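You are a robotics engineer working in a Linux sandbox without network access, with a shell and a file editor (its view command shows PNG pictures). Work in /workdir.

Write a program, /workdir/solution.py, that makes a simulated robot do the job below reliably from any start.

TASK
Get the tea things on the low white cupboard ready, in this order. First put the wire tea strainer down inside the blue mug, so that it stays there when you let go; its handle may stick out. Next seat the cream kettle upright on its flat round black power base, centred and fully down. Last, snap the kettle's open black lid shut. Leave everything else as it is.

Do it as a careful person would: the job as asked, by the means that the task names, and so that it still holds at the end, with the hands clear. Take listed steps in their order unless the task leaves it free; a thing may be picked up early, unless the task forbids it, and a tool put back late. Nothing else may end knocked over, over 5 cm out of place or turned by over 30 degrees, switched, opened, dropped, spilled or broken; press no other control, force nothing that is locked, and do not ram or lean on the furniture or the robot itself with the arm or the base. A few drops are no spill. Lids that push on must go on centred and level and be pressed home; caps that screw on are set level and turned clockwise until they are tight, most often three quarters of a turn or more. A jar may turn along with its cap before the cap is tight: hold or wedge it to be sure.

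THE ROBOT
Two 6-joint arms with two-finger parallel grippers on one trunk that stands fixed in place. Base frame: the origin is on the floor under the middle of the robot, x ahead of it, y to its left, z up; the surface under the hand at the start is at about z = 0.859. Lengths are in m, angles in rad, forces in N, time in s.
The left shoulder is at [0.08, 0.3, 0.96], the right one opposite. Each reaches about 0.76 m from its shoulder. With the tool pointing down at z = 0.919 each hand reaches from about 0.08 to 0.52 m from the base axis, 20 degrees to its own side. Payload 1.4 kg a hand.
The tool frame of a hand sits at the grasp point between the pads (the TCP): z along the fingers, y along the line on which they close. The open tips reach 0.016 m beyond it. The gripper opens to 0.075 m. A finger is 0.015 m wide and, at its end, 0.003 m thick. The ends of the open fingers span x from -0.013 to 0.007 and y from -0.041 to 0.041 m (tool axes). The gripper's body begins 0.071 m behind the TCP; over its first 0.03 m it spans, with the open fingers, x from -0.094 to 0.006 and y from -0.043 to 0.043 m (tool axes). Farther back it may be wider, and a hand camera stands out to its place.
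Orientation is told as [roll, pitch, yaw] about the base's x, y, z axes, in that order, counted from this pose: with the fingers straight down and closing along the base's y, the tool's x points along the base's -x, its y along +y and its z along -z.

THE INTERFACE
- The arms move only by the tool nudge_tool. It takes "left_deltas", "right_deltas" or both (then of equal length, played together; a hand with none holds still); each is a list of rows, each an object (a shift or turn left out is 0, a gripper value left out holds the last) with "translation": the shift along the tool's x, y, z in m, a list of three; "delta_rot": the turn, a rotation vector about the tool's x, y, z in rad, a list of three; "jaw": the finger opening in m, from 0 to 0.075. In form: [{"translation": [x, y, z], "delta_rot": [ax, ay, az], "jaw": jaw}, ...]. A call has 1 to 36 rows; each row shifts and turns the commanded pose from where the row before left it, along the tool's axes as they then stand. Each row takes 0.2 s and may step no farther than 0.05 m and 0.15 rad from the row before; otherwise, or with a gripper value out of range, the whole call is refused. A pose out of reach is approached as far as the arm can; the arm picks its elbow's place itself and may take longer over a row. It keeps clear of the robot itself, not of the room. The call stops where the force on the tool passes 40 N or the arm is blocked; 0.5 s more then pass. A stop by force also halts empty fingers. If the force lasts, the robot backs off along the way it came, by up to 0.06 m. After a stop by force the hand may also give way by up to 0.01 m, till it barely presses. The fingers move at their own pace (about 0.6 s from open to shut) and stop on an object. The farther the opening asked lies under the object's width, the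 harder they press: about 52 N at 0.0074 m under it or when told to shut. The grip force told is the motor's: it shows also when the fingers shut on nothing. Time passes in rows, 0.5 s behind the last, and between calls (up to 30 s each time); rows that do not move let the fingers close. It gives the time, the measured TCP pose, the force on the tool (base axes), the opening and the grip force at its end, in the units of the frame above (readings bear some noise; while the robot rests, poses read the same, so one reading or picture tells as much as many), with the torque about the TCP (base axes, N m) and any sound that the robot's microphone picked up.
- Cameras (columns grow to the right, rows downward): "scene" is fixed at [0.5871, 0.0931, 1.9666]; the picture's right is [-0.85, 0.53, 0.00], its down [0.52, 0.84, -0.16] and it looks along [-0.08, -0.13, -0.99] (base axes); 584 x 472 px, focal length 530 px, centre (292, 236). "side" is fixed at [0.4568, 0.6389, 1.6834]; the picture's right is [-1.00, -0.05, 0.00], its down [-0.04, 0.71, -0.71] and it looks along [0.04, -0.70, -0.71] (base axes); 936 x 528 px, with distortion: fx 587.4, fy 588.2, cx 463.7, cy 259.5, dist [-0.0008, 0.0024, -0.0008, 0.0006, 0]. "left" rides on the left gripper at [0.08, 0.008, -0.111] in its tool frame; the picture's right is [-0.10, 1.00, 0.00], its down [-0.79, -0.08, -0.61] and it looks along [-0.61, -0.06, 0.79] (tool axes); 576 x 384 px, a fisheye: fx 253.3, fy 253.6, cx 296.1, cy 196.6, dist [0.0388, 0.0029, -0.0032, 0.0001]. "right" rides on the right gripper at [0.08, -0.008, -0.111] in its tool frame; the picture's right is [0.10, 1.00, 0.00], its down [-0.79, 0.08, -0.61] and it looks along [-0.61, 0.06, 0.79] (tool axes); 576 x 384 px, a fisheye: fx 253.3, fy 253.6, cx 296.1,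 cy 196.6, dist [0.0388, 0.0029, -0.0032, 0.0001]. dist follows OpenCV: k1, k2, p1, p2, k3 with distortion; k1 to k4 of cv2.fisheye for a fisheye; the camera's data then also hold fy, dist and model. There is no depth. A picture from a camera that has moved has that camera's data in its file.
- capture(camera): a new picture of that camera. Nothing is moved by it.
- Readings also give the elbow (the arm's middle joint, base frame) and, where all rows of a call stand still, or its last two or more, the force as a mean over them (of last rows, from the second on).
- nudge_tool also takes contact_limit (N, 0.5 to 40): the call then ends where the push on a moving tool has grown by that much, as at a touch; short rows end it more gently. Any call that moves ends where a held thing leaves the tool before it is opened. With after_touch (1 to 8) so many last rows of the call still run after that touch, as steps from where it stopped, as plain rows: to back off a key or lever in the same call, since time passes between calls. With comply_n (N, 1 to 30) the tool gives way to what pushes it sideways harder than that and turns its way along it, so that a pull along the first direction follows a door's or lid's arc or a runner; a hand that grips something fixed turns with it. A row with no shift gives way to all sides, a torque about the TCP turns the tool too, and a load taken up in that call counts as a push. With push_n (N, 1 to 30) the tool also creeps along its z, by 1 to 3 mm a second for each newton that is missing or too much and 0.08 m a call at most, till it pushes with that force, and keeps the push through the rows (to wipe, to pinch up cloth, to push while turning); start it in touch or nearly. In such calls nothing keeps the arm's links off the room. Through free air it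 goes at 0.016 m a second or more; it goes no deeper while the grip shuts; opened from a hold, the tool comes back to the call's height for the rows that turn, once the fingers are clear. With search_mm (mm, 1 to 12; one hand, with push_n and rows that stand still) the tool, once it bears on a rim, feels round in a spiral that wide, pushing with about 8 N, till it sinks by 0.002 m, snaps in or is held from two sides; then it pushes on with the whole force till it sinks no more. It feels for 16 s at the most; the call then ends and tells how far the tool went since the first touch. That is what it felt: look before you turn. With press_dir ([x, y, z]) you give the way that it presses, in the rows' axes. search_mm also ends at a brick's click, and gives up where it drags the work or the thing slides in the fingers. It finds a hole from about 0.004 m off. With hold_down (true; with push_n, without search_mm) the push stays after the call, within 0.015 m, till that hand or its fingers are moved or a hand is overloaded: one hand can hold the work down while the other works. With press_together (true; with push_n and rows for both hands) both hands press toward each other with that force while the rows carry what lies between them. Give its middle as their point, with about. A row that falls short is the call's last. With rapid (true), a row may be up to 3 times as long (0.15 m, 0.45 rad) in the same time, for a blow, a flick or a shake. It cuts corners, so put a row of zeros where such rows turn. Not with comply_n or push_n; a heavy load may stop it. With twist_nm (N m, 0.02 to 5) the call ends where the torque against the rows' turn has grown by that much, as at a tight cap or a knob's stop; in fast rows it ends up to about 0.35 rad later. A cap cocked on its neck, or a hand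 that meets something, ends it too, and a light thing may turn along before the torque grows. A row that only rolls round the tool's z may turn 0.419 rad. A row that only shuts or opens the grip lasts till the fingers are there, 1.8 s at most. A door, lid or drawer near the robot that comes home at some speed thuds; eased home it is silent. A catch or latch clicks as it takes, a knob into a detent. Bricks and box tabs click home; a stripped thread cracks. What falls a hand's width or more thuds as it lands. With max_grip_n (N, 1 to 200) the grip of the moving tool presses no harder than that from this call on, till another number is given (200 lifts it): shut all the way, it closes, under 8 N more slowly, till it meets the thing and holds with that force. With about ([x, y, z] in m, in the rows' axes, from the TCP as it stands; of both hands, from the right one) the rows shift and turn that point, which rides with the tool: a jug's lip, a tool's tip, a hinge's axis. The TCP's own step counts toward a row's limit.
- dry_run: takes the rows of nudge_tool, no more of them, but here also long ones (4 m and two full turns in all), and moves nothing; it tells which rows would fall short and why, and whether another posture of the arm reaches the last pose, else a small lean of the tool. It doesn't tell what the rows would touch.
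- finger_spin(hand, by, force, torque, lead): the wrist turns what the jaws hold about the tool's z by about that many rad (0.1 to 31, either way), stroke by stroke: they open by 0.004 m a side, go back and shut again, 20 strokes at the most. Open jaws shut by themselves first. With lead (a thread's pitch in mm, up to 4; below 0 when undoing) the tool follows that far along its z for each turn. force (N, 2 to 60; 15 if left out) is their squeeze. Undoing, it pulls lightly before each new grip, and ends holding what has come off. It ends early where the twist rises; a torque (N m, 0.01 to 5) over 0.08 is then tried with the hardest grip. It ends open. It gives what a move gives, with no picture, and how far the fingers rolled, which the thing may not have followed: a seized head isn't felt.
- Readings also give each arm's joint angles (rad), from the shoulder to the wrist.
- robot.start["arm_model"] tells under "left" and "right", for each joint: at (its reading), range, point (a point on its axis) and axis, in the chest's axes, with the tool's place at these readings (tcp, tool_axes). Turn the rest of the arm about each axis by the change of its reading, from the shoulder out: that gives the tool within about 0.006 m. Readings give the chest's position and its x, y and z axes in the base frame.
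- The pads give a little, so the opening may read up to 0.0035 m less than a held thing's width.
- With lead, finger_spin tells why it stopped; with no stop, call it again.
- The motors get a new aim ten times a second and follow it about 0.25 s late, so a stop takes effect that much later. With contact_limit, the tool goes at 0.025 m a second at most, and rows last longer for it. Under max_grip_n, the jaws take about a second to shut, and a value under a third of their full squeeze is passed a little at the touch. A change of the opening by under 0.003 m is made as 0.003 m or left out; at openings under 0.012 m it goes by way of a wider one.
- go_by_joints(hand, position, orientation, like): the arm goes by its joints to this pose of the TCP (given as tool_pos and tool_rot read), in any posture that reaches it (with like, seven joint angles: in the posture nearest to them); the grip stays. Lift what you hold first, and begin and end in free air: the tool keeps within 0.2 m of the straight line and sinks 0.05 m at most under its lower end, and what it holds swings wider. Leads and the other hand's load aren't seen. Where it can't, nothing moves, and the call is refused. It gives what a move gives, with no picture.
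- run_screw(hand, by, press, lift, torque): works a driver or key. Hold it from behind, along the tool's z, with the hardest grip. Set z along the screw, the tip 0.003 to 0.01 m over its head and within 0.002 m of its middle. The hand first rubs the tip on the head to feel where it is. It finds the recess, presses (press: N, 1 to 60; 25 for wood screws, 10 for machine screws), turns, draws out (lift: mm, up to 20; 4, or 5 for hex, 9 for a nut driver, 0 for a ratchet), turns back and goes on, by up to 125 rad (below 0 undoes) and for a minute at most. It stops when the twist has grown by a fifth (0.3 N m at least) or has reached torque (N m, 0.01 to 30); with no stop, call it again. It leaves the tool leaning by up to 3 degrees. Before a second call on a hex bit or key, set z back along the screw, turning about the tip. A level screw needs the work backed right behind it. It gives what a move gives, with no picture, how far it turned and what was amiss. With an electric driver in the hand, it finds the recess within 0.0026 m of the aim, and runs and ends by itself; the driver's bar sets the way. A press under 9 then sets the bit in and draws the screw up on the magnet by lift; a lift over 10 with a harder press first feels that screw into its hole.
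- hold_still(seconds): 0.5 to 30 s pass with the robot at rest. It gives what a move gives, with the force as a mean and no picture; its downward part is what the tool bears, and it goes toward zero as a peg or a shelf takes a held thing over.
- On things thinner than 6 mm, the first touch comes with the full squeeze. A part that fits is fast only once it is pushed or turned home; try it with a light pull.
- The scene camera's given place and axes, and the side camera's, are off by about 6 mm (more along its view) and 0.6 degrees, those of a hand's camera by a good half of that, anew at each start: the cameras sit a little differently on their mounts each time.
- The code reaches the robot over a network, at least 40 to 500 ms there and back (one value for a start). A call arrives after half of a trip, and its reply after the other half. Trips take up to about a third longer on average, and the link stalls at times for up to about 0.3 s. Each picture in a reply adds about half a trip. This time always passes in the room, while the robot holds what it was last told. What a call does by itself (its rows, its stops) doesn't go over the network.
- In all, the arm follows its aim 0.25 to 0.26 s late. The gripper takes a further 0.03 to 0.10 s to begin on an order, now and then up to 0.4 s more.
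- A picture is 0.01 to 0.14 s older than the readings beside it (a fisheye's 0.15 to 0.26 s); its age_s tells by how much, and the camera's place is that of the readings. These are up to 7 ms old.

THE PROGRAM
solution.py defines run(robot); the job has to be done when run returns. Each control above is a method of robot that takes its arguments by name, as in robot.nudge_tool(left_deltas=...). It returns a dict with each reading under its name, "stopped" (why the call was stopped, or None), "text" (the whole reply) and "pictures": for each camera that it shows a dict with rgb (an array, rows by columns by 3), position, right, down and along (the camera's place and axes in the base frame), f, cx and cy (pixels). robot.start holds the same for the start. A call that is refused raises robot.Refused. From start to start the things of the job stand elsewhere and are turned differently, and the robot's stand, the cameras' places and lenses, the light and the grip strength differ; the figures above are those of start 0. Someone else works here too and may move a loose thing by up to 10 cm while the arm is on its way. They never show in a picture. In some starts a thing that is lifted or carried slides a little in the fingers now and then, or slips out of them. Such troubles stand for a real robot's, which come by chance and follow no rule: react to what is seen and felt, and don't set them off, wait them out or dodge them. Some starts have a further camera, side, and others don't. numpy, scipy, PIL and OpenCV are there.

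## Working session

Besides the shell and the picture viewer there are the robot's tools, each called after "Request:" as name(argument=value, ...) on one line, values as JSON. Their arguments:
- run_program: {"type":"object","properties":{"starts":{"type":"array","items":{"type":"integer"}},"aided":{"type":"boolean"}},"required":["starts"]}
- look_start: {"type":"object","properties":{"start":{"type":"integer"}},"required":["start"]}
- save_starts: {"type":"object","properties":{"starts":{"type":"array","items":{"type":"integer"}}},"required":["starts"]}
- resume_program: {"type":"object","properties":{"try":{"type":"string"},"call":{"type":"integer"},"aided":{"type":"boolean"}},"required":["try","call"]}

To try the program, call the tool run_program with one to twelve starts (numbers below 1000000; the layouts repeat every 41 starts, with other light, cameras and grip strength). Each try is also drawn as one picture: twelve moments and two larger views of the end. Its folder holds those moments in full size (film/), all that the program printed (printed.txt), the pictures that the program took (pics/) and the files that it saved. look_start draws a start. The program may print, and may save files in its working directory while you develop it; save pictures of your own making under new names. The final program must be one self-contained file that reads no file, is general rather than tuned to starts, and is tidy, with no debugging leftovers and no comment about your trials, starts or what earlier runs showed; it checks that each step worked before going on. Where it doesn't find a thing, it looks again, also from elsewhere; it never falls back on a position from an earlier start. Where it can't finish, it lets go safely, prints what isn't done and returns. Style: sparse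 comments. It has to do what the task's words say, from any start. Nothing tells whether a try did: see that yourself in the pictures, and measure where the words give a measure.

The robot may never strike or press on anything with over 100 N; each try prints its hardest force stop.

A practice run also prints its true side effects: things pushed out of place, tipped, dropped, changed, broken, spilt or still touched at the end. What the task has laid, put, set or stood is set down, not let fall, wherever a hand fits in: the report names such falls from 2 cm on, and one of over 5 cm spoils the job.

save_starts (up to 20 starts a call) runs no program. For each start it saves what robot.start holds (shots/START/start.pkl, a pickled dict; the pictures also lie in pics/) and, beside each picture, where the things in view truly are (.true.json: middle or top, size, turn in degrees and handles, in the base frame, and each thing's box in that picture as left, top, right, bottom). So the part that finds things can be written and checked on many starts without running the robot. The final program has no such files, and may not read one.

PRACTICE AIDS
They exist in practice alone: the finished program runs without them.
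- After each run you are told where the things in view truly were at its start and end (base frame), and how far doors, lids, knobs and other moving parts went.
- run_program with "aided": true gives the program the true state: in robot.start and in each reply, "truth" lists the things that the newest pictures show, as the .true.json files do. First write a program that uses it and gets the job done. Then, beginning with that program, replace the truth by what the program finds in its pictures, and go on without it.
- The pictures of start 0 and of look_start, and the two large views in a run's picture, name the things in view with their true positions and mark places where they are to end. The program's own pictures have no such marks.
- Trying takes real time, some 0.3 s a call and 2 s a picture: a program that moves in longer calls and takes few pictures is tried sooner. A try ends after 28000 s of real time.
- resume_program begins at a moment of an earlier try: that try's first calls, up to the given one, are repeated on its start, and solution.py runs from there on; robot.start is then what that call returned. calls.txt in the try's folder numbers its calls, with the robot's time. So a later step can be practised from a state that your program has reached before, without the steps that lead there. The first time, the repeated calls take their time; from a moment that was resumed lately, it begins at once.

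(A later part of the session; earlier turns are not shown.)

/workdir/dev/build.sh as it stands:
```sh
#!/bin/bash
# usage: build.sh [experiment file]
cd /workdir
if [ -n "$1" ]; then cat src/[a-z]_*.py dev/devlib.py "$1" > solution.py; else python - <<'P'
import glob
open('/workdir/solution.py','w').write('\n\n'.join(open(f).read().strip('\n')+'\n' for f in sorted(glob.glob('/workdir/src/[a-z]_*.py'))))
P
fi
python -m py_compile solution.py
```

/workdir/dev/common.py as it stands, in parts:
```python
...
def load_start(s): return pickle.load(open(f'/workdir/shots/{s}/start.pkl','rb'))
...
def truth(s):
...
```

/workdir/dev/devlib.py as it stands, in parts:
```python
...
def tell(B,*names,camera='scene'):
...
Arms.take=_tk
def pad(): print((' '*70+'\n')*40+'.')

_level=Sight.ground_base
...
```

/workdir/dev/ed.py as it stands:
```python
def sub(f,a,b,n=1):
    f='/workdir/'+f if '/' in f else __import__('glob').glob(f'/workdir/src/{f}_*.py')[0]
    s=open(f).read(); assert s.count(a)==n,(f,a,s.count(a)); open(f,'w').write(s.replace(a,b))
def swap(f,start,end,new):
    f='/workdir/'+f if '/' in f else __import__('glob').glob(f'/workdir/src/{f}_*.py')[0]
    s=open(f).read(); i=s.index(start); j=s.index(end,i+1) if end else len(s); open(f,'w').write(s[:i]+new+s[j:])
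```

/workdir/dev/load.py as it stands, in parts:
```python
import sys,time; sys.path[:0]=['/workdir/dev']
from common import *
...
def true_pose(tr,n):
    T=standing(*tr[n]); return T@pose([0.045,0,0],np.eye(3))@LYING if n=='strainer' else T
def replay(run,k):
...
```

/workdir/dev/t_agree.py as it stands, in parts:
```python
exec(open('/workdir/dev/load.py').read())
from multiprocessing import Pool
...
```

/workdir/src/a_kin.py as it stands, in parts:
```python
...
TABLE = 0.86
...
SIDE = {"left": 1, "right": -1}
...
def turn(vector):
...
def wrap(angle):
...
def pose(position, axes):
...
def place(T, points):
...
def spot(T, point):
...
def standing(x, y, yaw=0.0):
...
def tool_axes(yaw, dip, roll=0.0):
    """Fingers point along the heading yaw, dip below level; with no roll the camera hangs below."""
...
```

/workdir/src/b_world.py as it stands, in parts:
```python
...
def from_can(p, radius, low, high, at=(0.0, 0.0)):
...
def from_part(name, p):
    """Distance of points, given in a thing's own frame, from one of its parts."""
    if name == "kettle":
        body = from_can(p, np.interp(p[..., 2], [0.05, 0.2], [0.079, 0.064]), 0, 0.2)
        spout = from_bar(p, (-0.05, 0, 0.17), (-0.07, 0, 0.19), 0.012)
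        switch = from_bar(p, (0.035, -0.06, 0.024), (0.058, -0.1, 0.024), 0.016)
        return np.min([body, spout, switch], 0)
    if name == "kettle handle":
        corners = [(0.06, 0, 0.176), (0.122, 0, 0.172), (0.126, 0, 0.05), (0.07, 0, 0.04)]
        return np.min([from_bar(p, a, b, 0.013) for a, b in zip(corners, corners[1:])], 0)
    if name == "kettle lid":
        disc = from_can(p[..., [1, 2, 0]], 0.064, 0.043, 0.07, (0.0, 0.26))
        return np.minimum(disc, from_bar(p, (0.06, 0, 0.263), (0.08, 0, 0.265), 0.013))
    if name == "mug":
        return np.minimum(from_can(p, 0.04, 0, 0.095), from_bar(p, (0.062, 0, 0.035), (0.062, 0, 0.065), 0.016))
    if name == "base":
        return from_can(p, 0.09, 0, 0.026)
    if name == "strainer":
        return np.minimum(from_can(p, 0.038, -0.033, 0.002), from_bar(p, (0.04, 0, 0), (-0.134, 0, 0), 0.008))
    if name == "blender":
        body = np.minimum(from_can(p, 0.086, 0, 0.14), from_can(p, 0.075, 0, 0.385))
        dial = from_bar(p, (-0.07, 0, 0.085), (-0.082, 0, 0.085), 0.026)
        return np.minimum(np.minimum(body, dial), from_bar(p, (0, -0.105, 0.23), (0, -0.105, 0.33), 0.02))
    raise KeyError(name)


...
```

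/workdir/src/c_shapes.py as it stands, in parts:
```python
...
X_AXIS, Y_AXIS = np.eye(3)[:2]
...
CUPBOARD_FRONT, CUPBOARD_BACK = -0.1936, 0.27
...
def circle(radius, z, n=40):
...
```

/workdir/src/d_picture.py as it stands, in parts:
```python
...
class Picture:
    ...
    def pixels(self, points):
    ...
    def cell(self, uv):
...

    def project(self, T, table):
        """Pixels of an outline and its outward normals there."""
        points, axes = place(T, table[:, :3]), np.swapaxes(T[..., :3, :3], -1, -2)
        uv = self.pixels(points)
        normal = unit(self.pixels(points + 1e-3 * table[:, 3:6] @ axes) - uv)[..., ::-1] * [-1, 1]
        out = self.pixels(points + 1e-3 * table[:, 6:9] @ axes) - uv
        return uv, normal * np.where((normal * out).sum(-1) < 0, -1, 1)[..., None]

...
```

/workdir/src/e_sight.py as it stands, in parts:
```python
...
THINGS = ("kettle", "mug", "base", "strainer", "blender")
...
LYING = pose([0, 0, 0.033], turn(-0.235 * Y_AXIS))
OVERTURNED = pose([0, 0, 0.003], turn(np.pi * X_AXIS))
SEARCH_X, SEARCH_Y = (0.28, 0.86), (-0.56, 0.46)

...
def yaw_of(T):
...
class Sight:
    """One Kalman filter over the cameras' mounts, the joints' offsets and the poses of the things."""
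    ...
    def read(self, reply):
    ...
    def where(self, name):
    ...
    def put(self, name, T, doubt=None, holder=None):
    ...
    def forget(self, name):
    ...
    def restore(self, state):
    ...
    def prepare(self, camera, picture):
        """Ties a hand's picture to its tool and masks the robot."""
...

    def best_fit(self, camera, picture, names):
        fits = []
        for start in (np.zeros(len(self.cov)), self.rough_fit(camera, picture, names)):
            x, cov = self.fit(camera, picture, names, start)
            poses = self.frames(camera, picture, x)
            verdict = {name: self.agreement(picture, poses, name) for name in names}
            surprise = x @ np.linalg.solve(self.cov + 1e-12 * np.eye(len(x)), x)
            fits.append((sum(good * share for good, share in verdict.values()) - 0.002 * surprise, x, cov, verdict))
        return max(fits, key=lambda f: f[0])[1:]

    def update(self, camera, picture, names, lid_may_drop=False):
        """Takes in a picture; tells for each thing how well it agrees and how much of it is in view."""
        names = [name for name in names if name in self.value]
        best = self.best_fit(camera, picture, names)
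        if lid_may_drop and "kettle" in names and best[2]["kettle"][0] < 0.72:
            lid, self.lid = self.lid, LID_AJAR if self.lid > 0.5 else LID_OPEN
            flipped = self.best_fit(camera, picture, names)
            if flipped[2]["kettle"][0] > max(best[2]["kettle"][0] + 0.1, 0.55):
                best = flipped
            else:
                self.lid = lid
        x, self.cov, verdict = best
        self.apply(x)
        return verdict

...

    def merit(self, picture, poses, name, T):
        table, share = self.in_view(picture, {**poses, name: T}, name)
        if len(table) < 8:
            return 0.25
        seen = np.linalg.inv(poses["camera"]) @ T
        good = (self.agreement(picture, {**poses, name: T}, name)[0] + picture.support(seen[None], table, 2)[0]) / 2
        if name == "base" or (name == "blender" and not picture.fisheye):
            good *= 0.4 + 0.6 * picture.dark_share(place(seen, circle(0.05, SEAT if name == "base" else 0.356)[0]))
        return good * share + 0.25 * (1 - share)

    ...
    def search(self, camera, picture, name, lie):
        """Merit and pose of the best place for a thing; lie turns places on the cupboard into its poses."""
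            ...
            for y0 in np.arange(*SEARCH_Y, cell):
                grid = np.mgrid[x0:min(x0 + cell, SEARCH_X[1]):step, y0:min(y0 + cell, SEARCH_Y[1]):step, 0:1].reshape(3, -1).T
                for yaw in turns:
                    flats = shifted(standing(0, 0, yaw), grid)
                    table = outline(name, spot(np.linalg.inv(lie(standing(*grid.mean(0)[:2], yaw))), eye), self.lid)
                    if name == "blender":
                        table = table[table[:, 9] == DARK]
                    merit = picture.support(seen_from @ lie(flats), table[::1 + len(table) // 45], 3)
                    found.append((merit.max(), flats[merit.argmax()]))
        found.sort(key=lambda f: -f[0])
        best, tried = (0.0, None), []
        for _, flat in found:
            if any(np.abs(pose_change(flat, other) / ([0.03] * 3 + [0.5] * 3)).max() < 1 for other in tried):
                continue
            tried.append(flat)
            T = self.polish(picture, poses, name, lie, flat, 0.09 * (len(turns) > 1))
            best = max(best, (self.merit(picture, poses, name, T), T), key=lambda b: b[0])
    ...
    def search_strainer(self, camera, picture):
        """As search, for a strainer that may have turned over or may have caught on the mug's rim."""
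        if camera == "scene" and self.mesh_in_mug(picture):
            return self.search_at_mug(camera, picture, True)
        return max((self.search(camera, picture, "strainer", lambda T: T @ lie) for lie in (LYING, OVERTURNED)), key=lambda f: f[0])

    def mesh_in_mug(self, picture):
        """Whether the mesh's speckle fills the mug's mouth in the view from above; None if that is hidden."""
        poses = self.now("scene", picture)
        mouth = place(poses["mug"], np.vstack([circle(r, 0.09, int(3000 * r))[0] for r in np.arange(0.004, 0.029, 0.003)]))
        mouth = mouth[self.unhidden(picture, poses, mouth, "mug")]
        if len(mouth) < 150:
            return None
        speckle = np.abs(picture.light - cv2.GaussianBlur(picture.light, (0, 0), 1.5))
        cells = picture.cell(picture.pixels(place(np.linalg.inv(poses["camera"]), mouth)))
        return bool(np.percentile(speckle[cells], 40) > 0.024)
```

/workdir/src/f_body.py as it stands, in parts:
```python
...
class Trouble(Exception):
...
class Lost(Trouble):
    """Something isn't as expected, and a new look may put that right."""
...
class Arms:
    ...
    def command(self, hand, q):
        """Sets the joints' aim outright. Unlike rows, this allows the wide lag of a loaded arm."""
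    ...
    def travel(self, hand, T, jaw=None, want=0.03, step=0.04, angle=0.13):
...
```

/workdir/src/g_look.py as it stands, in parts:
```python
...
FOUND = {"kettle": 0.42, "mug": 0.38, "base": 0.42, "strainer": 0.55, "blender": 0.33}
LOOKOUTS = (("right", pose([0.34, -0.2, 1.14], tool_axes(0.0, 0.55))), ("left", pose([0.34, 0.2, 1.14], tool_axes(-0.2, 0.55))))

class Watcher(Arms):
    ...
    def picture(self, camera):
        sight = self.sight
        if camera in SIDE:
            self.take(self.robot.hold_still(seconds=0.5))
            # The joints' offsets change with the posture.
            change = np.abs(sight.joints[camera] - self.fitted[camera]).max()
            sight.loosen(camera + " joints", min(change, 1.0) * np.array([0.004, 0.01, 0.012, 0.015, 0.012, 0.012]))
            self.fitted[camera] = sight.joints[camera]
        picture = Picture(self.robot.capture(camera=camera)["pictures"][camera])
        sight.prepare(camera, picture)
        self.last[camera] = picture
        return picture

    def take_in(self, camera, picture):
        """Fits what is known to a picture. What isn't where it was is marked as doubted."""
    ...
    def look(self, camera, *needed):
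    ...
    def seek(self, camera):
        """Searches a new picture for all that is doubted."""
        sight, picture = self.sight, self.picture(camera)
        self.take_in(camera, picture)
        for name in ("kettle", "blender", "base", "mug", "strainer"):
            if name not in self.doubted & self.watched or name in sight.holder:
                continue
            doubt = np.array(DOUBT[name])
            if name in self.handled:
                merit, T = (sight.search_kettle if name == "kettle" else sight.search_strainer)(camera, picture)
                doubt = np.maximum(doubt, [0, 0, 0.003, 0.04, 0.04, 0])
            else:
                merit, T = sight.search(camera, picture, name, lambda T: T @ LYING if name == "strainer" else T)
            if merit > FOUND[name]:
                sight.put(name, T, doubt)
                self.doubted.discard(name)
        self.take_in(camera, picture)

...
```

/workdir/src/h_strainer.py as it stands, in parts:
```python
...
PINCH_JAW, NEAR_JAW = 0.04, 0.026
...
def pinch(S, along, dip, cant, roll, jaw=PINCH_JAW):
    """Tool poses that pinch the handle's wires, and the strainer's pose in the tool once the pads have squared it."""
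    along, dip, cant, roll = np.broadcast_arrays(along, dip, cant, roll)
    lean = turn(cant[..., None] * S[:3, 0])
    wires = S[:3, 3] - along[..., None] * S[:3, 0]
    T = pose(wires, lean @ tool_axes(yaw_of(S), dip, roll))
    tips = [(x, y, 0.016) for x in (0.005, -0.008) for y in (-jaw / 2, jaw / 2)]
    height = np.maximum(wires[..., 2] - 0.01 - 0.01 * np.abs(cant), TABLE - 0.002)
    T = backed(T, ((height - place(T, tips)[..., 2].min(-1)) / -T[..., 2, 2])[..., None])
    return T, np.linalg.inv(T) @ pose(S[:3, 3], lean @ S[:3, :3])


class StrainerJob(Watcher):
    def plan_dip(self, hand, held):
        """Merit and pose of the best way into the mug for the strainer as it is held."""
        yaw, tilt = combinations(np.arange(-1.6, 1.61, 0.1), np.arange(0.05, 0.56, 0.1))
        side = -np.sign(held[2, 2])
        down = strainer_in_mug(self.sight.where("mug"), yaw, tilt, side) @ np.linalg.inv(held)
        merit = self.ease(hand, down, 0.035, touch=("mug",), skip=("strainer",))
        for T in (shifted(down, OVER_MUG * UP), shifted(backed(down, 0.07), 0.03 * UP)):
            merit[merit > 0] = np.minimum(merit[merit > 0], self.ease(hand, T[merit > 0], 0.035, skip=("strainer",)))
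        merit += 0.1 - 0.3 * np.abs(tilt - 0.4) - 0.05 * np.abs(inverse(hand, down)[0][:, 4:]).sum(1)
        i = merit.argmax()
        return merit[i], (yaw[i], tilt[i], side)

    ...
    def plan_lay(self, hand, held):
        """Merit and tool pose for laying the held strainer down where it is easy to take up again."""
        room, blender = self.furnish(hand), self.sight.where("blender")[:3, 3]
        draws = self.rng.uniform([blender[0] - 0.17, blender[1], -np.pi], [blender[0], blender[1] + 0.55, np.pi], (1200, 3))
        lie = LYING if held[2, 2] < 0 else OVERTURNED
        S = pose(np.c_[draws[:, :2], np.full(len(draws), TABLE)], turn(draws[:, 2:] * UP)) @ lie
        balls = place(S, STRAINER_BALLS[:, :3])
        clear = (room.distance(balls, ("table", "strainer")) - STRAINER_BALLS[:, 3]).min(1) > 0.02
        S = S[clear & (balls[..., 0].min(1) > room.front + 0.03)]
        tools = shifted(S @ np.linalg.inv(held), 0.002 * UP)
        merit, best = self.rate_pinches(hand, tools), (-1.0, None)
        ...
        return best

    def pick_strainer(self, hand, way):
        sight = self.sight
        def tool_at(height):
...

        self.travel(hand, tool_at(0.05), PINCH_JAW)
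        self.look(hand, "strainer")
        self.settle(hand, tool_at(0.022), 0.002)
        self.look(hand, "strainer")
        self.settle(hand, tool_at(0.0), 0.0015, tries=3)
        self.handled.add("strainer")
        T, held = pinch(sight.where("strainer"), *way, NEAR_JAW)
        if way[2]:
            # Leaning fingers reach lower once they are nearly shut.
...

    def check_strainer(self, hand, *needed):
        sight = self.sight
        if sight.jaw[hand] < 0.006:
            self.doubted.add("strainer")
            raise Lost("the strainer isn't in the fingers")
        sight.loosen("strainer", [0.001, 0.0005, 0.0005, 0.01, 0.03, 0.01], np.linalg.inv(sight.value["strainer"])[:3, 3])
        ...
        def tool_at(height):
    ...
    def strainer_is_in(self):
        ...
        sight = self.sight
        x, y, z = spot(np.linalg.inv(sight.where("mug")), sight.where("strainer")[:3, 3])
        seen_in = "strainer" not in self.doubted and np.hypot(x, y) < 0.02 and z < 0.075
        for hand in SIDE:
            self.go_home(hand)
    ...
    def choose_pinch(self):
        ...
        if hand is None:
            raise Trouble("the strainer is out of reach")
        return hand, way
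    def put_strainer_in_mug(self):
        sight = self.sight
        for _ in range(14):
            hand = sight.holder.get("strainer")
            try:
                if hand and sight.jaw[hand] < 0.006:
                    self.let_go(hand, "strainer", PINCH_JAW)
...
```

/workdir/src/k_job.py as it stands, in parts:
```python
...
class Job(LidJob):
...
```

View /tmp/m1.png

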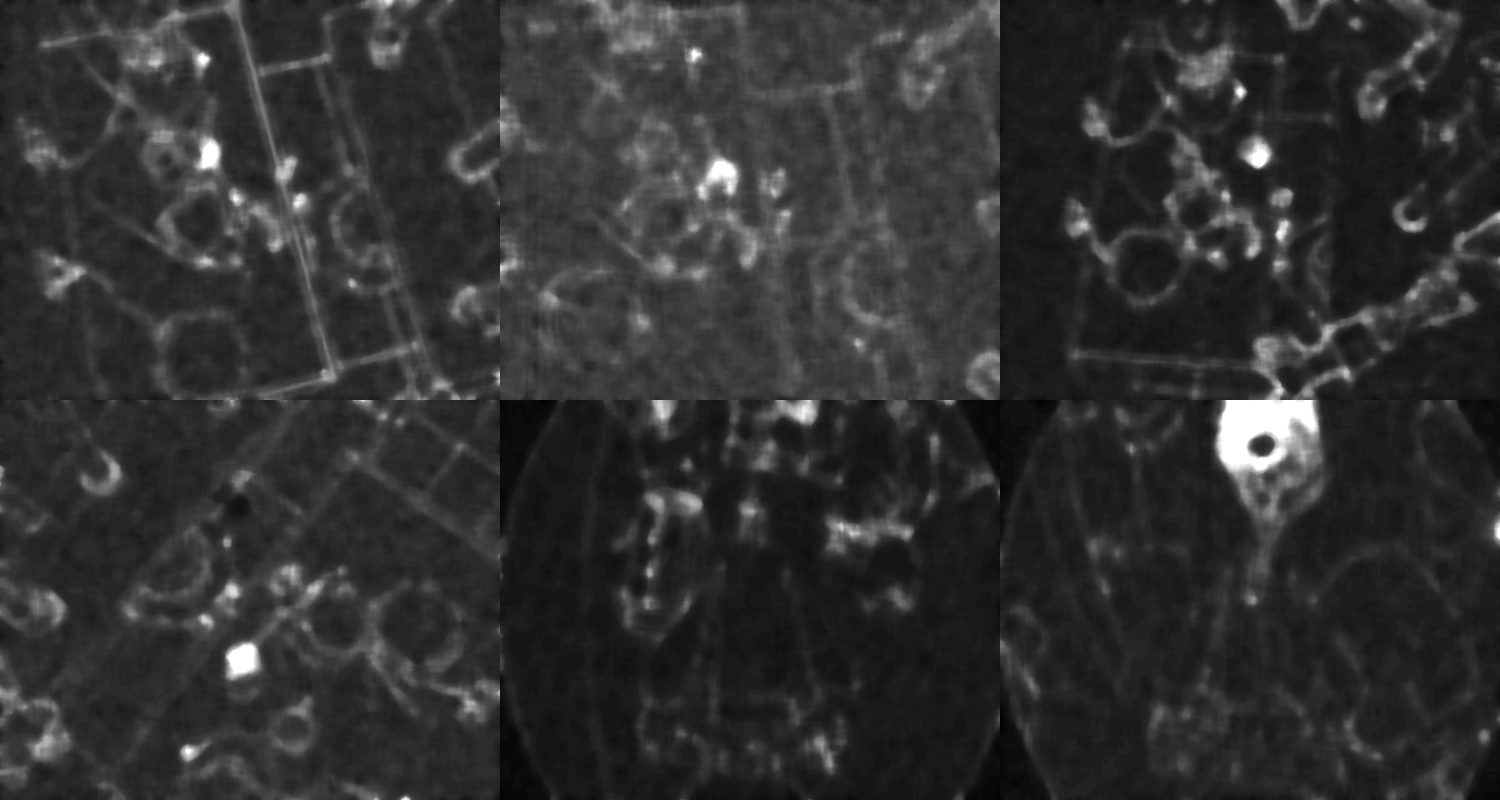

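```bash
cd /workdir && export OMP_NUM_THREADS=1 && cat > /tmp/e.py <<'E'
import sys; sys.path.insert(0,'/workdir/dev')
from ed import *
sub('d','''    def project(self, T, table):''','''    def mesh_share(self, points):
        """How far the picture at these points is speckled in all directions, as wire mesh is."""
        if "mesh" not in self.maps:
            fine = np.clip((self.grey - cv2.GaussianBlur(self.grey, (0, 0), 1.5)) / np.exp(self.bright), -0.04, 0.04)
            speckle = np.sqrt(np.maximum(cv2.cornerMinEigenVal(fine, 3, 3), 0))
            speckle = cv2.medianBlur(np.minimum(4000 * speckle, 255).astype(np.uint8), 9)
            plain = np.median(speckle[(self.light > self.bright - 0.3) & (self.free > 0)])
            self.maps["mesh"] = np.clip((speckle - 1.4 * plain) / 20, 0, 1)
        return self.maps["mesh"][self.cell(self.pixels(points))].mean(-1)

    def project(self, T, table):''')
sub('e','''OVERTURNED = pose([0, 0, 0.003], turn(np.pi * X_AXIS))
''','''LIES = [LYING, pose([0, 0, 0.003], turn(np.pi * X_AXIS))]
LIES += [pose([0, 0, 0.0335], turn(-0.185 * Y_AXIS) @ turn(roll * X_AXIS)) for roll in (1.3, -1.3)]
BOWL = circle(0.017, -0.017, 8)[0]
''')
sub('e','''        return good * share + 0.25 * (1 - share)''','''        if name == "strainer":
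            good *= 0.4 + 0.7 * picture.mesh_share(place(seen, BOWL))
        return good * share + 0.25 * (1 - share)''')
sub('e','''                    found.append((merit.max(), flats[merit.argmax()]))''','''                    if name == "strainer":
                        merit *= 0.4 + 0.7 * picture.mesh_share(place(seen_from @ lie(flats), BOWL))
                    found.append((merit.max(), flats[merit.argmax()]))''')
sub('e','for lie in (LYING, OVERTURNED)), key','for lie in LIES), key')
sub('e','for a strainer that may have turned over or may have caught','for a strainer that may lie any way up or may have caught')
sub('g','''pose([0.34, -0.2, 1.14], tool_axes(0.0, 0.55))), ("left", pose([0.34, 0.2, 1.14], tool_axes(-0.2, 0.55))))''','''pose([0.33, -0.2, 1.1], tool_axes(0.0, 1.1))), ("left", pose([0.33, 0.22, 1.1], tool_axes(-0.3, 1.1))))''')
sub('g','''[0, 0, 0.003, 0.04, 0.04, 0])''','''[0, 0, 0.003, 0.04 if name == "kettle" else 0.1, 0.04, 0])''')
sub('h','''    return T, np.linalg.inv(T) @ pose(S[:3, 3], lean @ S[:3, :3])''','''    squaring = turn(-X_AXIS * wrap(4 * np.arctan2(S[2, 1], S[2, 2])) / 4)
    return T, np.linalg.inv(T) @ pose(S[:3, 3], lean @ S[:3, :3] @ squaring)''')
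sub('h','''np.arange(-1.6, 1.61, 0.1), np.arange(0.05, 0.56, 0.1))
        side = -np.sign(held[2, 2])''','''np.arange(-3.1, 3.11, 0.1), np.arange(0.05, 0.56, 0.1))
        side = -1 if held[2, 2] > 0.4 else 1''')
sub('h','''        lie = LYING if held[2, 2] < 0 else OVERTURNED
''','''        lie = min(LIES, key=lambda lie: lie[2, :3] @ held[2, :3])
''')
sub('h','''    def check_strainer(self, hand, *needed):
        sight = self.sight
        if sight.jaw[hand] < 0.006:''','''    def fingers_empty(self, hand):
        """The opening tells this only if the wires lie side by side between the pads."""
        return self.sight.jaw[hand] < 0.006 and abs(self.sight.value["strainer"][1, 1]) > 0.7

    def check_strainer(self, hand, *needed):
        sight = self.sight
        if self.fingers_empty(hand):''')
sub('h','if hand and sight.jaw[hand] < 0.006:','if hand and self.fingers_empty(hand):')
sub('h','''            raise Trouble("the strainer is out of reach")''','''            self.doubted.add("strainer")
            raise Lost("the strainer is out of reach")''')
E
python /tmp/e.py; cat > /tmp/t.py <<'E'
exec(open('/workdir/dev/load.py').read())
from multiprocessing import Pool
def a(x):
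    run,k=x; S,c,p=replay(run,k); S.update(c,p,[n for n in THINGS if n!='strainer']); S.forget('strainer'); t=time.time()
    R=[S.search(c,p,'strainer',lambda T:T@lie) for lie in LIES]; m,T=max(R,key=lambda r:r[0])
    return f'{run} {k} {c} {np.round([r[0] for r in R],2)} {T[:3,3].round(3)} {yaw_of(T)*57.3:.0f} {time.time()-t:.0f}s'
def b(s):
    st=load_start(s); S=Sight(); S.read(st); tr=truth(s); p=Picture(st['pictures']['scene']); S.prepare('scene',p)
    for n in tr:
        if n!='strainer': S.put(n,true_pose(tr,n))
    S.update('scene',p,THINGS); R=[S.search('scene',p,'strainer',lambda T:T@lie) for lie in LIES]; m,T=R[0]
    return f"{s}:{m:.2f}/{max(r[0] for r in R[1:]):.2f}"+('' if np.linalg.norm((T-true_pose(tr,'strainer'))[:2,3])<0.015 else 'X')
P=Pool(2)
print('\n'.join(P.map(a,[('031_start17',10),('031_start17',13),('029_start32',15),('031_start16',9),('031_start11',6),('031_start11',8),('031_start11',14),('031_start16',15),('031_start8',30),('031_start8',12)],1)))
print(' '.join(P.map(b,range(40),1)))
E
python /tmp/t.py
```

```text
031_start17 10 scene [0.28 0.31 0.82 0.51] [ 0.518 -0.14   0.894] 71 10s
031_start17 13 right [0.54 0.46 0.56 0.7 ] [ 0.741 -0.202  0.894] -176 12s
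029_start32 15 scene [0.77 1.01 0.59 0.58] [ 0.501 -0.154  0.863] 106 10s
031_start16 9 scene [0.94 0.74 0.68 0.68] [ 0.37  -0.142  0.893] 90 10s
031_start11 6 scene [0.36 0.37 0.64 0.5 ] [ 0.381 -0.069  0.894] -89 10s
031_start11 8 scene [0.95 0.94 0.71 0.73] [ 0.452 -0.136  0.893] -90 10s
031_start11 14 scene [0.97 0.92 0.66 0.73] [ 0.431 -0.157  0.893] 103 10s
031_start16 15 scene [0.51 0.49 0.62 0.63] [0.302 0.064 0.894] -96 10s
031_start8 30 left [0.41 0.37 0.27 0.25] [ 0.782 -0.22   0.893] 121 12s
031_start8 12 left [0.39 0.38 0.26 0.29] [ 0.751 -0.309  0.893] 136 12s
0:0.84/0.82 1:0.83/0.70 2:1.05/0.97 3:0.81/0.80 4:0.90/0.91 5:0.90/0.91 6:0.75/0.74 7:0.94/0.90 8:0.72/0.69 9:0.64/0.63 10:1.05/1.06 11:0.96/1.00 12:0.93/0.79 13:0.95/0.90 14:0.83/0.86 15:1.04/0.99 16:1.01/0.81 17:1.02/0.80 18:0.70/0.81 19:1.00/0.98 20:1.06/1.07 21:0.73/0.64 22:0.75/0.82 23:0.93/0.92 24:0.61/0.49 25:0.90/0.77 26:0.89/0.93 27:0.85/0.81 28:0.77/0.78 29:0.82/0.85 30:1.08/0.97 31:0.53/0.58 32:0.90/0.76 33:0.89/0.90 34:0.77/0.67 35:1.03/0.90 36:0.64/0.65 37:1.03/1.05 38:1.02/0.93 39:0.66/0.77X
```

```bash
cd /workdir && export OMP_NUM_THREADS=1 && cat > /tmp/e.py <<'E'
import sys; sys.path.insert(0,'/workdir/dev')
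from ed import *
sub('e','''            good *= 0.4 + 0.7 * picture.mesh_share(place(seen, BOWL))''','''            good *= self.bowl_merit(picture, poses, T)''')
sub('e','''merit *= 0.4 + 0.7 * picture.mesh_share(place(seen_from @ lie(flats), BOWL))''','''merit *= self.bowl_merit(picture, poses, lie(flats))''')
sub('e','''    def merit(self, picture, poses, name, T):''','''    def bowl_merit(self, picture, poses, S):
        """The strainer's bowl has to show as mesh, all the more edge-on, and to lie on a free spot of the cupboard."""
        mesh = picture.mesh_share(place(np.linalg.inv(poses["camera"]) @ S, BOWL))
        free = S[..., 0, 3] > poses["blender"][0, 3] + CUPBOARD_FRONT + 0.01 if "blender" in poses else True
        for name in {"kettle", "mug", "blender"}.intersection(poses):
            free &= from_part(name, spot(np.linalg.inv(poses[name]) @ S, BOWL.mean(0))) > 0.005
        return free * np.where(np.abs(S[..., 2, 2]) > 0.7, 0.4 + 0.7 * mesh, mesh)

    def merit(self, picture, poses, name, T):''')
sub('e','''    def mesh_in_mug(self, picture):''','''    def choose_way_up(self, camera, picture, eye):
        """From eye, far above, the strainer looks the same either way up; a near view tells which it is."""
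        S, fits = self.value["strainer"], []
        for lie in LIES[:2]:
            x, y, _ = S[:3, 3] + (eye - S[:3, 3]) * (TABLE + lie[2, 3] - S[2, 3]) / (eye[2] - S[2, 3])
            self.put("strainer", standing(x, y, yaw_of(S)) @ lie)
            fits.append((self.best_fit(camera, picture, THINGS)[2]["strainer"][0], self.value["strainer"]))
        self.put("strainer", max(fits, key=lambda f: f[0])[1])

    def mesh_in_mug(self, picture):''')
sub('h','''        self.travel(hand, tool_at(0.05), PINCH_JAW)
        self.look(hand, "strainer")
''','''        self.travel(hand, tool_at(0.05), PINCH_JAW)
        S, picture = sight.where("strainer"), self.picture(hand)
        if "strainer" in self.handled and abs(S[2, 2]) > 0.9 and S[2, 3] < TABLE + 0.045:
            sight.choose_way_up(hand, picture, self.last["scene"].pose[:3, 3])
        self.take_in(hand, picture)
        if "strainer" in self.doubted or S[2, 2] * sight.where("strainer")[2, 2] < -0.5:
            raise Lost("the strainer doesn't lie as it seemed to")
''')
sub('h','''        for _ in range(14):
            hand = sight.holder.get("strainer")
''','''        for attempt in range(16):
            hand = sight.holder.get("strainer")
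            if attempt == 3:
                self.handled.add("strainer")
''')
sub('h','''        x, y, z = spot(np.linalg.inv(sight.where("mug")), sight.where("strainer")[:3, 3])
        seen_in = "strainer" not in self.doubted and np.hypot(x, y) < 0.02 and z < 0.075
''','''        seen_in = not self.doubted & {"strainer", "mug"} and \\
            from_can(spot(np.linalg.inv(sight.where("mug")), sight.where("strainer")[:3, 3]), 0.02, 0, 0.075) < 0
''')
E
python /tmp/e.py; sed -i "s/^print(' '.join(P.map(b.*//" /tmp/t.py; cat >> /tmp/t.py <<'E'
def c(x):
    run,k=x; S,c,p=replay(run,k); eye=replay(run,1)[2].pose[:3,3]; bf=S.best_fit; o=[]
    def w(*a):
        r=bf(*a); o.append(round(r[2]['strainer'][0],2)); return r
    S.best_fit=w; S.choose_way_up(c,p,eye); return run,k,c,o
for x in [('029_start32',16),('029_start32',21),('029_start32',10),('031_start16',11),('031_start11',16),('031_start2',5),('031_start8',5)]: print(c(x))
print(P.map(b,[39,9,31,24,36]))
E
python /tmp/t.py; grep -n "" runs/031_start17/calls.txt | sed -n 14,24p
```

```text
031_start17 10 scene [0.28 0.3  0.76 0.44] [ 0.518 -0.138  0.894] 72 11s
031_start17 13 right [0.54 0.47 0.46 0.55] [ 0.736 -0.203  0.894] -176 14s
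029_start32 15 scene [0.77 1.01 0.53 0.47] [ 0.501 -0.154  0.863] 106 11s
031_start16 9 scene [0.94 0.75 0.55 0.55] [ 0.37  -0.142  0.893] 90 11s
031_start11 6 scene [0.31 0.3  0.31 0.44] [ 0.395 -0.08   0.894] -82 12s
031_start11 8 scene [0.95 0.94 0.65 0.66] [ 0.452 -0.136  0.893] -90 12s
031_start11 14 scene [0.97 0.92 0.59 0.66] [ 0.431 -0.157  0.893] 103 12s
031_start16 15 scene [0.25 0.25 0.29 0.41] [ 0.604 -0.185  0.894] -62 11s
031_start8 30 left [0.41 0.37 0.25 0.25] [ 0.782 -0.22   0.893] 121 14s
031_start8 12 left [0.39 0.38 0.26 0.25] [ 0.751 -0.309  0.893] 136 14s
('029_start32', 16, 'right', [0.72, 0.88])
('029_start32', 21, 'right', [0.57, 0.94])
('029_start32', 10, 'right', [0.84, 0.68])
('031_start16', 11, 'right', [0.78, 0.71])
('031_start11', 16, 'right', [0.85, 0.7])
('031_start2', 5, 'right', [0.85, 0.54])
('031_start8', 5, 'right', [0.81, 0.72])
['39:0.47/0.58X', '9:0.64/0.60', '31:0.53/0.58', '24:0.61/0.51', '36:0.64/0.65']
14:14 30.6 s nudge_tool
15:15 32.2 s nudge_tool
16:16 33.4 s hold_still
17:17 33.5 s capture
18:18 37.9 s nudge_tool
19:19 38.8 s go_by_joints
20:20 40.0 s nudge_tool
21:21 41.3 s nudge_tool
22:22 45.1 s nudge_tool
23:23 45.2 s capture
24:24 46.3 s capture
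```

```bash
cd /workdir && export OMP_NUM_THREADS=1 && cat > /tmp/e.py <<'E'
import sys; sys.path.insert(0,'/workdir/dev')
from ed import *
sub('e','''        return max(fits, key=lambda f: f[0])[1:]
''','''        return max(fits, key=lambda f: f[0])
''')
sub('e','''best[2]["kettle"][0] < 0.72''','''best[3]["kettle"][0] < 0.72''')
sub('e','''flipped[2]["kettle"][0] > max(best[2]["kettle"][0]''','''flipped[3]["kettle"][0] > max(best[3]["kettle"][0]''')
sub('e','''        x, self.cov, verdict = best''','''        _, x, self.cov, verdict = best''')
sub('e','''self.best_fit(camera, picture, THINGS)[2]["strainer"][0]''','''self.best_fit(camera, picture, THINGS)[0]''')
sub('e','''    def best_fit(self, camera, picture, names):
''','''    def best_fit(self, camera, picture, names):
        """Merit, change of state, covariance and verdict of the better of two fits."""
''')
sub('g','''if merit > FOUND[name]:''','''if merit > FOUND[name] + 0.1 * (name == "strainer" and camera in SIDE):''')
sub('dev/devlib.py',"def pad(): print((' '*70+'\\n')*40+'.')","def pad(): print(' '*3000+'.')")
E
python /tmp/e.py; sed -i "s/^print('.n'.join(P.map(a.*//; s/^print(P.map(b.*//; s/round(r\[2\]\['strainer'\]\[0\],2)/round(float(r[0]),2)/" /tmp/t.py; python /tmp/t.py
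cat > dev/exp12.py <<'E'
def take_over(robot,run,k,handled=('strainer',)):
    camera,data,pre=pickle.load(open(f'/workdir/runs/{run}/p{k:02d}.pkl','rb'))
    class R:
        Refused=robot.Refused
        def __getattr__(s,k): return getattr(robot,k)
    R.start=robot.hold_still(seconds=0.5); B=Job(R()); S=B.sight; S.restore(pre[0]); S.holder=pre[1]; S.lid=pre[4]; B.doubted=set(pre[5]); B.handled=set(handled)
    for h in SIDE: B.command(h,S.joints[h])
    return B
def run(robot):
    B=take_over(robot,'031_start17',9)
    try: B.put_strainer_in_mug(); print('IN')
    except Trouble as e: print('TROUBLE',e)
    tell(B,'tea strainer','mug')
E
python - <<'E'
s=open('/workdir/dev/exp12.py').read(); i=s.index('def run'); open('/workdir/dev/devlib.py','a').write(s[:i]); open('/workdir/dev/exp12.py','w').write(s[i:])
E
dev/build.sh dev/exp12.py
```

```text
('029_start32', 16, 'right', [1.94, 2.12])
('029_start32', 21, 'right', [1.82, 2.22])
('029_start32', 10, 'right', [1.57, 1.49])
('031_start16', 11, 'right', [1.06, 0.86])
('031_start11', 16, 'right', [1.75, 1.66])
('031_start2', 5, 'right', [1.78, 1.48])
('031_start8', 5, 'right', [1.78, 1.67])
```

Request:
resume_program(try="031_start17", call=22)

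```text
start 17: the program ran to its end; ended at 159 s after 58 calls; force stops 0; side effects: none; picture: runs/032_start17/film.png
truly, at the start (base frame, m): tea strainer middle [0.421, -0.186, 0.884], turned 80.0 degrees; mug top [0.606, -0.144, 0.867], turned -123.0 degrees; kettle middle [0.519, 0.02, 0.958], turned -180.0 degrees; kettle base top [0.615, 0.273, 0.877], turned -127.0 degrees; kettle lid middle [0.497, 0.019, 1.116], turned to 81.9 degrees (shut 0.0, open 82.0); blender speed dial middle [0.477, -0.34, 0.945], turned to 0.0 degrees (shut 0.0, open 120.0); kettle switch middle [0.495, 0.117, 0.882], turned to -0.0 degrees (shut 0.0, open 14.0); kettle base middle [0.615, 0.273, 0.871], turned -127.0 degrees; right cupboard door middle [0.367, -0.294, 0.67], turned to 0.0 degrees (shut 0.0, open 108.0); left cupboard door middle [0.367, 0.154, 0.67], turned to 0.0 degrees (shut 0.0, open 108.0); blender middle [0.57, -0.34, 0.935], turned -90.0 degrees; mug middle [0.596, -0.159, 0.907], turned -123.0 degrees; blender jug middle [0.57, -0.365, 1.113], turned -90.0 degrees; kettle base cord middle [0.767, 0.106, 0.889]; blender lid middle [0.57, -0.34, 1.222], turned -90.0 degrees
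truly, at the end (base frame, m): tea strainer middle [0.614, -0.157, 0.955], turned 108.0 degrees; mug top [0.611, -0.145, 0.867], turned -128.0 degrees; kettle middle [0.519, 0.02, 0.958], turned -180.0 degrees; kettle base top [0.615, 0.273, 0.877], turned -127.0 degrees; kettle lid middle [0.497, 0.019, 1.116], turned to 81.9 degrees (shut 0.0, open 82.0); blender speed dial middle [0.477, -0.34, 0.945], turned to 0.0 degrees (shut 0.0, open 120.0); blender jug middle [0.57, -0.365, 1.113], turned -90.0 degrees; blender lid middle [0.57, -0.34, 1.222], turned -90.0 degrees; blender middle [0.57, -0.34, 0.935], turned -90.0 degrees; kettle base middle [0.615, 0.273, 0.871], turned -127.0 degrees; kettle switch middle [0.495, 0.117, 0.882], turned to -0.0 degrees (shut 0.0, open 14.0)
truly, parts that move: kettle lid turns from 0 (shut) to 82 (open) degrees: 81.9 at the start, 81.9 to 81.9 on the way, 81.9 at the end; blender speed dial turns from 0 (shut) to 120 (open) degrees: 0 at the start, 0 to 0 on the way, 0 at the end; kettle switch turns from 0 (shut) to 14 (open) degrees: -0 at the start, -0 to -0 on the way, -0 at the end; right cupboard door turns from 0 (shut) to 108 (open) degrees: 0 at the start, 0 to 0 on the way, 0 at the end; left cupboard door turns from 0 (shut) to 108 (open) degrees: 0 at the start, 0 to 0 on the way, 0 at the end
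1 t48 s strainer_is_in  DOUBT strainer
2 t48 s find  DOUBT strainer
3 t48 s find 
   pinch right [ 0.07  1.45 -0.17  0.  ]
4 t67 r pick_strainer 
5 t70 r pick_strainer 
6 t78 r pick_strainer st97/3 j2.2 in[-70  -2   5]
7 t92 s strainer_is_in  DOUBT strainer
8 t92 s find  DOUBT strainer
9 t92 s find 
   pinch right [0.08 1.45 0.   3.14]
10 t111 r pick_strainer 
11 t116 r pick_strainer 
12 t124 r pick_strainer st76/5 j1.9 in[80  0  5]
13 t133 r dip_strainer ke50/4 st83/5 j1.9 in[82 -1  7]
14 t138 r dip_strainer st73/5 j1.9 in[81 -1  7]
15 t151 r dip_strainer 
16 t157 s strainer_is_in 
IN
```

```bash
cd /workdir && python dev/vs.py 032_start17 5 6 9 12 14 15 && python - <<'E'
import cv2
a=cv2.imread('/tmp/m1.png'); cv2.imwrite('/tmp/m1.png',cv2.resize(a,None,fx=0.75,fy=0.75,interpolation=cv2.INTER_AREA))
E
```

```text
(no output)
```

View /tmp/m1.png

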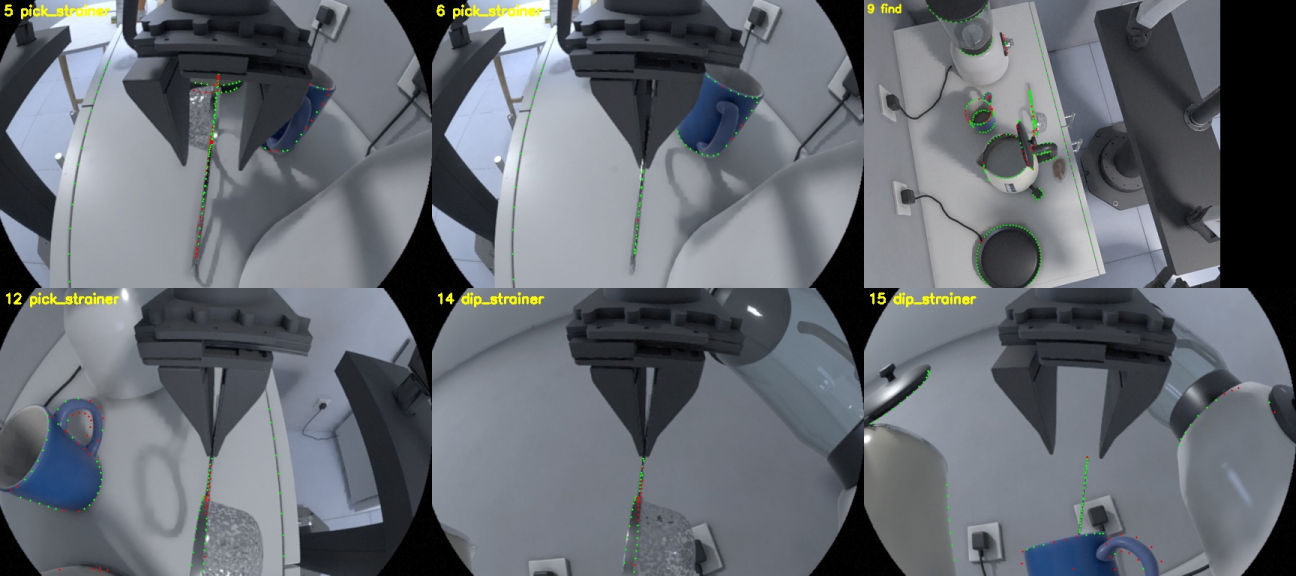

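```bash
cd /workdir && sed -i "s/'031_start17',9/'029_start32',14/" dev/exp12.py && dev/build.sh dev/exp12.py
```

```text
(no output)
```

Request:
resume_program(try="029_start32", call=31)

```text
start 32: the program ran to its end; ended at 460 s after 132 calls; force stops 0; side effects: mug was pushed out of place; picture: runs/033_start32/film.png
truly, at the start (base frame, m): tea strainer middle [0.471, -0.217, 0.884], turned 90.0 degrees; mug top [0.619, -0.198, 0.867], turned 2.0 degrees; kettle middle [0.569, -0.03, 0.958], turned -180.0 degrees; kettle base top [0.767, 0.109, 0.877], turned 91.0 degrees; kettle lid middle [0.547, -0.031, 1.116], turned to 81.9 degrees (shut 0.0, open 82.0); blender speed dial middle [0.527, -0.39, 0.945], turned to 0.0 degrees (shut 0.0, open 120.0); right cupboard door middle [0.417, -0.344, 0.67], turned to 0.0 degrees (shut 0.0, open 108.0); blender middle [0.62, -0.39, 0.935], turned -90.0 degrees; mug middle [0.637, -0.197, 0.907], turned 2.0 degrees; kettle switch middle [0.545, 0.067, 0.882], turned to -0.0 degrees (shut 0.0, open 14.0); left cupboard door middle [0.417, 0.104, 0.67], turned to 0.0 degrees (shut 0.0, open 108.0); blender jug middle [0.62, -0.415, 1.113], turned -90.0 degrees; blender lid middle [0.62, -0.39, 1.222], turned -90.0 degrees; blender cord middle [0.812, -0.29, 0.889]; kettle base middle [0.767, 0.109, 0.872], turned 91.0 degrees; kettle base cord middle [0.783, 0.08, 0.906]
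truly, at the end (base frame, m): tea strainer middle [0.538, -0.147, 0.962], turned 148.0 degrees; mug top [0.536, -0.148, 0.867], turned -11.0 degrees; kettle middle [0.569, -0.03, 0.958], turned -180.0 degrees; kettle base top [0.767, 0.109, 0.877], turned 91.0 degrees; kettle lid middle [0.547, -0.031, 1.116], turned to 81.9 degrees (shut 0.0, open 82.0); blender speed dial middle [0.527, -0.39, 0.945], turned to 0.0 degrees (shut 0.0, open 120.0); blender jug middle [0.62, -0.415, 1.113], turned -90.0 degrees; blender lid middle [0.62, -0.39, 1.222], turned -90.0 degrees; blender middle [0.62, -0.39, 0.935], turned -90.0 degrees; mug middle [0.554, -0.151, 0.907], turned -11.0 degrees
truly, parts that move: kettle lid turns from 0 (shut) to 82 (open) degrees: 81.9 at the start, 81.9 to 81.9 on the way, 81.9 at the end; blender speed dial turns from 0 (shut) to 120 (open) degrees: 0 at the start, 0 to 0 on the way, 0 at the end; right cupboard door turns from 0 (shut) to 108 (open) degrees: 0 at the start, 0 to 0 on the way, 0 at the end; kettle switch turns from 0 (shut) to 14 (open) degrees: -0 at the start, -0 to -0 on the way, -0 at the end; left cupboard door turns from 0 (shut) to 108 (open) degrees: 0 at the start, 0 to 0 on the way, 0 at the end
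7/6 j16.7 in[ 83   1 -24]
14 t185 r dip_strainer ba56/1
15 t191 s strainer_is_in 
   pinch right [0.07 2.35 0.   3.14]
16 t198 r pick_strainer ba90/3
17 t204 r pick_strainer ba89/3
Trying again: the right hand can't go straight to [ 0.656 -0.19   1.018].
Trying again: the strainer isn't in the fingers.
18 t218 s strainer_is_in  DOUBT mug strainer
19 t218 s find  DOUBT mug strainer
20 t218 s find  DOUBT strainer
21 t218 s find  DOUBT strainer
22 t218 s find  DOUBT strainer
23 t235 r find ba66/2 DOUBT strainer
24 t235 r find ba71/2
Trying again: the strainer is out of reach.
25 t249 s strainer_is_in  DOUBT strainer
26 t249 s find  DOUBT strainer
27 t249 s find  DOUBT strainer
28 t249 s find  DOUBT strainer
29 t249 s find  DOUBT strainer
30 t266 r find ba64/2 DOUBT strainer
31 t266 r find ba64/2
Trying again: the strainer is out of reach.
32 t279 s strainer_is_in  DOUBT strainer
33 t279 s find  DOUBT strainer
34 t279 s find  DOUBT strainer
35 t279 s find  DOUBT strainer
36 t279 s find  DOUBT strainer
37 t295 r find ba64/2 DOUBT strainer
38 t295 r find ba71/2
Trying again: the strainer is out of reach.
39 t307 s strainer_is_in  DOUBT strainer
40 t307 s find  DOUBT strainer
41 t307 s find  DOUBT strainer
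42 t307 s find  DOUBT strainer
43 t307 s find  DOUBT strainer
44 t322 r find ba71/2 DOUBT strainer
45 t322 r find ba67/2
Trying again: the strainer is out of reach.
46 t335 s strainer_is_in  DOUBT strainer
47 t335 s find  DOUBT strainer
48 t335 s find  DOUBT strainer
49 t335 s find  DOUBT strainer
50 t335 s find  DOUBT strainer
51 t354 r find ba75/2 DOUBT strainer
52 t354 r find ba69/2
Trying again: the strainer is out of reach.
53 t369 s strainer_is_in  DOUBT strainer
54 t369 s find  DOUBT strainer
55 t369 s find  DOUBT strainer
56 t369 s find  DOUBT strainer
57 t369 s find  DOUBT strainer
58 t386 r find ba64/2 DOUBT strainer
59 t386 r find ba71/2
Trying again: the strainer is out of reach.
60 t402 s strainer_is_in  DOUBT strainer
61 t402 s find  DOUBT strainer
62 t402 s find  DOUBT strainer
63 t402 s find  DOUBT strainer
64 t402 s find  DOUBT strainer
65 t420 r find ba64/2 DOUBT strainer
66 t420 r find ba71/2
Trying again: the strainer is out of reach.
67 t435 s strainer_is_in  DOUBT strainer
68 t435 s find  DOUBT strainer
69 t435 s find  DOUBT strainer
70 t435 s find  DOUBT strainer
71 t435 s find  DOUBT strainer
72 t442 r find ba75/2 DOUBT strainer
73 t442 r find ba69/2
Trying again: the strainer is out of reach.
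74 t458 s strainer_is_in  DOUBT strainer
IN
```

```bash
cd /workdir && grep -v '^ *$' runs/033_start32/printed.txt | head -24 | cut -c1-150; python dev/vs.py 033_start32 5 6 10 11 13 14 15 16 23 && python - <<'E'
import cv2
a=cv2.imread('/tmp/m1.png'); cv2.imwrite('/tmp/m1.png',cv2.resize(a,None,fx=0.85,fy=0.85,interpolation=cv2.INTER_AREA))
E
```

```text
1 t74 s strainer_is_in  DOUBT strainer
2 t74 s find  DOUBT strainer
3 t74 s find 
   pinch right [0.09 2.05 0.   3.14]
4 t93 r pick_strainer 
5 t101 r pick_strainer 
Trying again: the strainer isn't in the fingers.
6 t117 s strainer_is_in  DOUBT strainer
7 t117 s find  DOUBT strainer
8 t117 s find 
   pinch right [0.09 2.05 0.   3.14]
9 t138 r pick_strainer 
10 t145 r pick_strainer 
11 t154 r pick_strainer st79/6 j16.7 in[ 82   2 -27]
12 t164 r dip_strainer ba86/3 st74/6 j16.7 in[ 81   2 -27]
13 t170 r dip_strainer st67/6 j16.7 in[ 83   1 -24]
14 t185 r dip_strainer ba56/1
15 t191 s strainer_is_in 
   pinch right [0.07 2.35 0.   3.14]
16 t198 r pick_strainer ba90/3
17 t204 r pick_strainer ba89/3
Trying again: the right hand can't go straight to [ 0.656 -0.19   1.018].
Trying again: the strainer isn't in the fingers.
18 t218 s strainer_is_in  DOUBT mug strainer
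```

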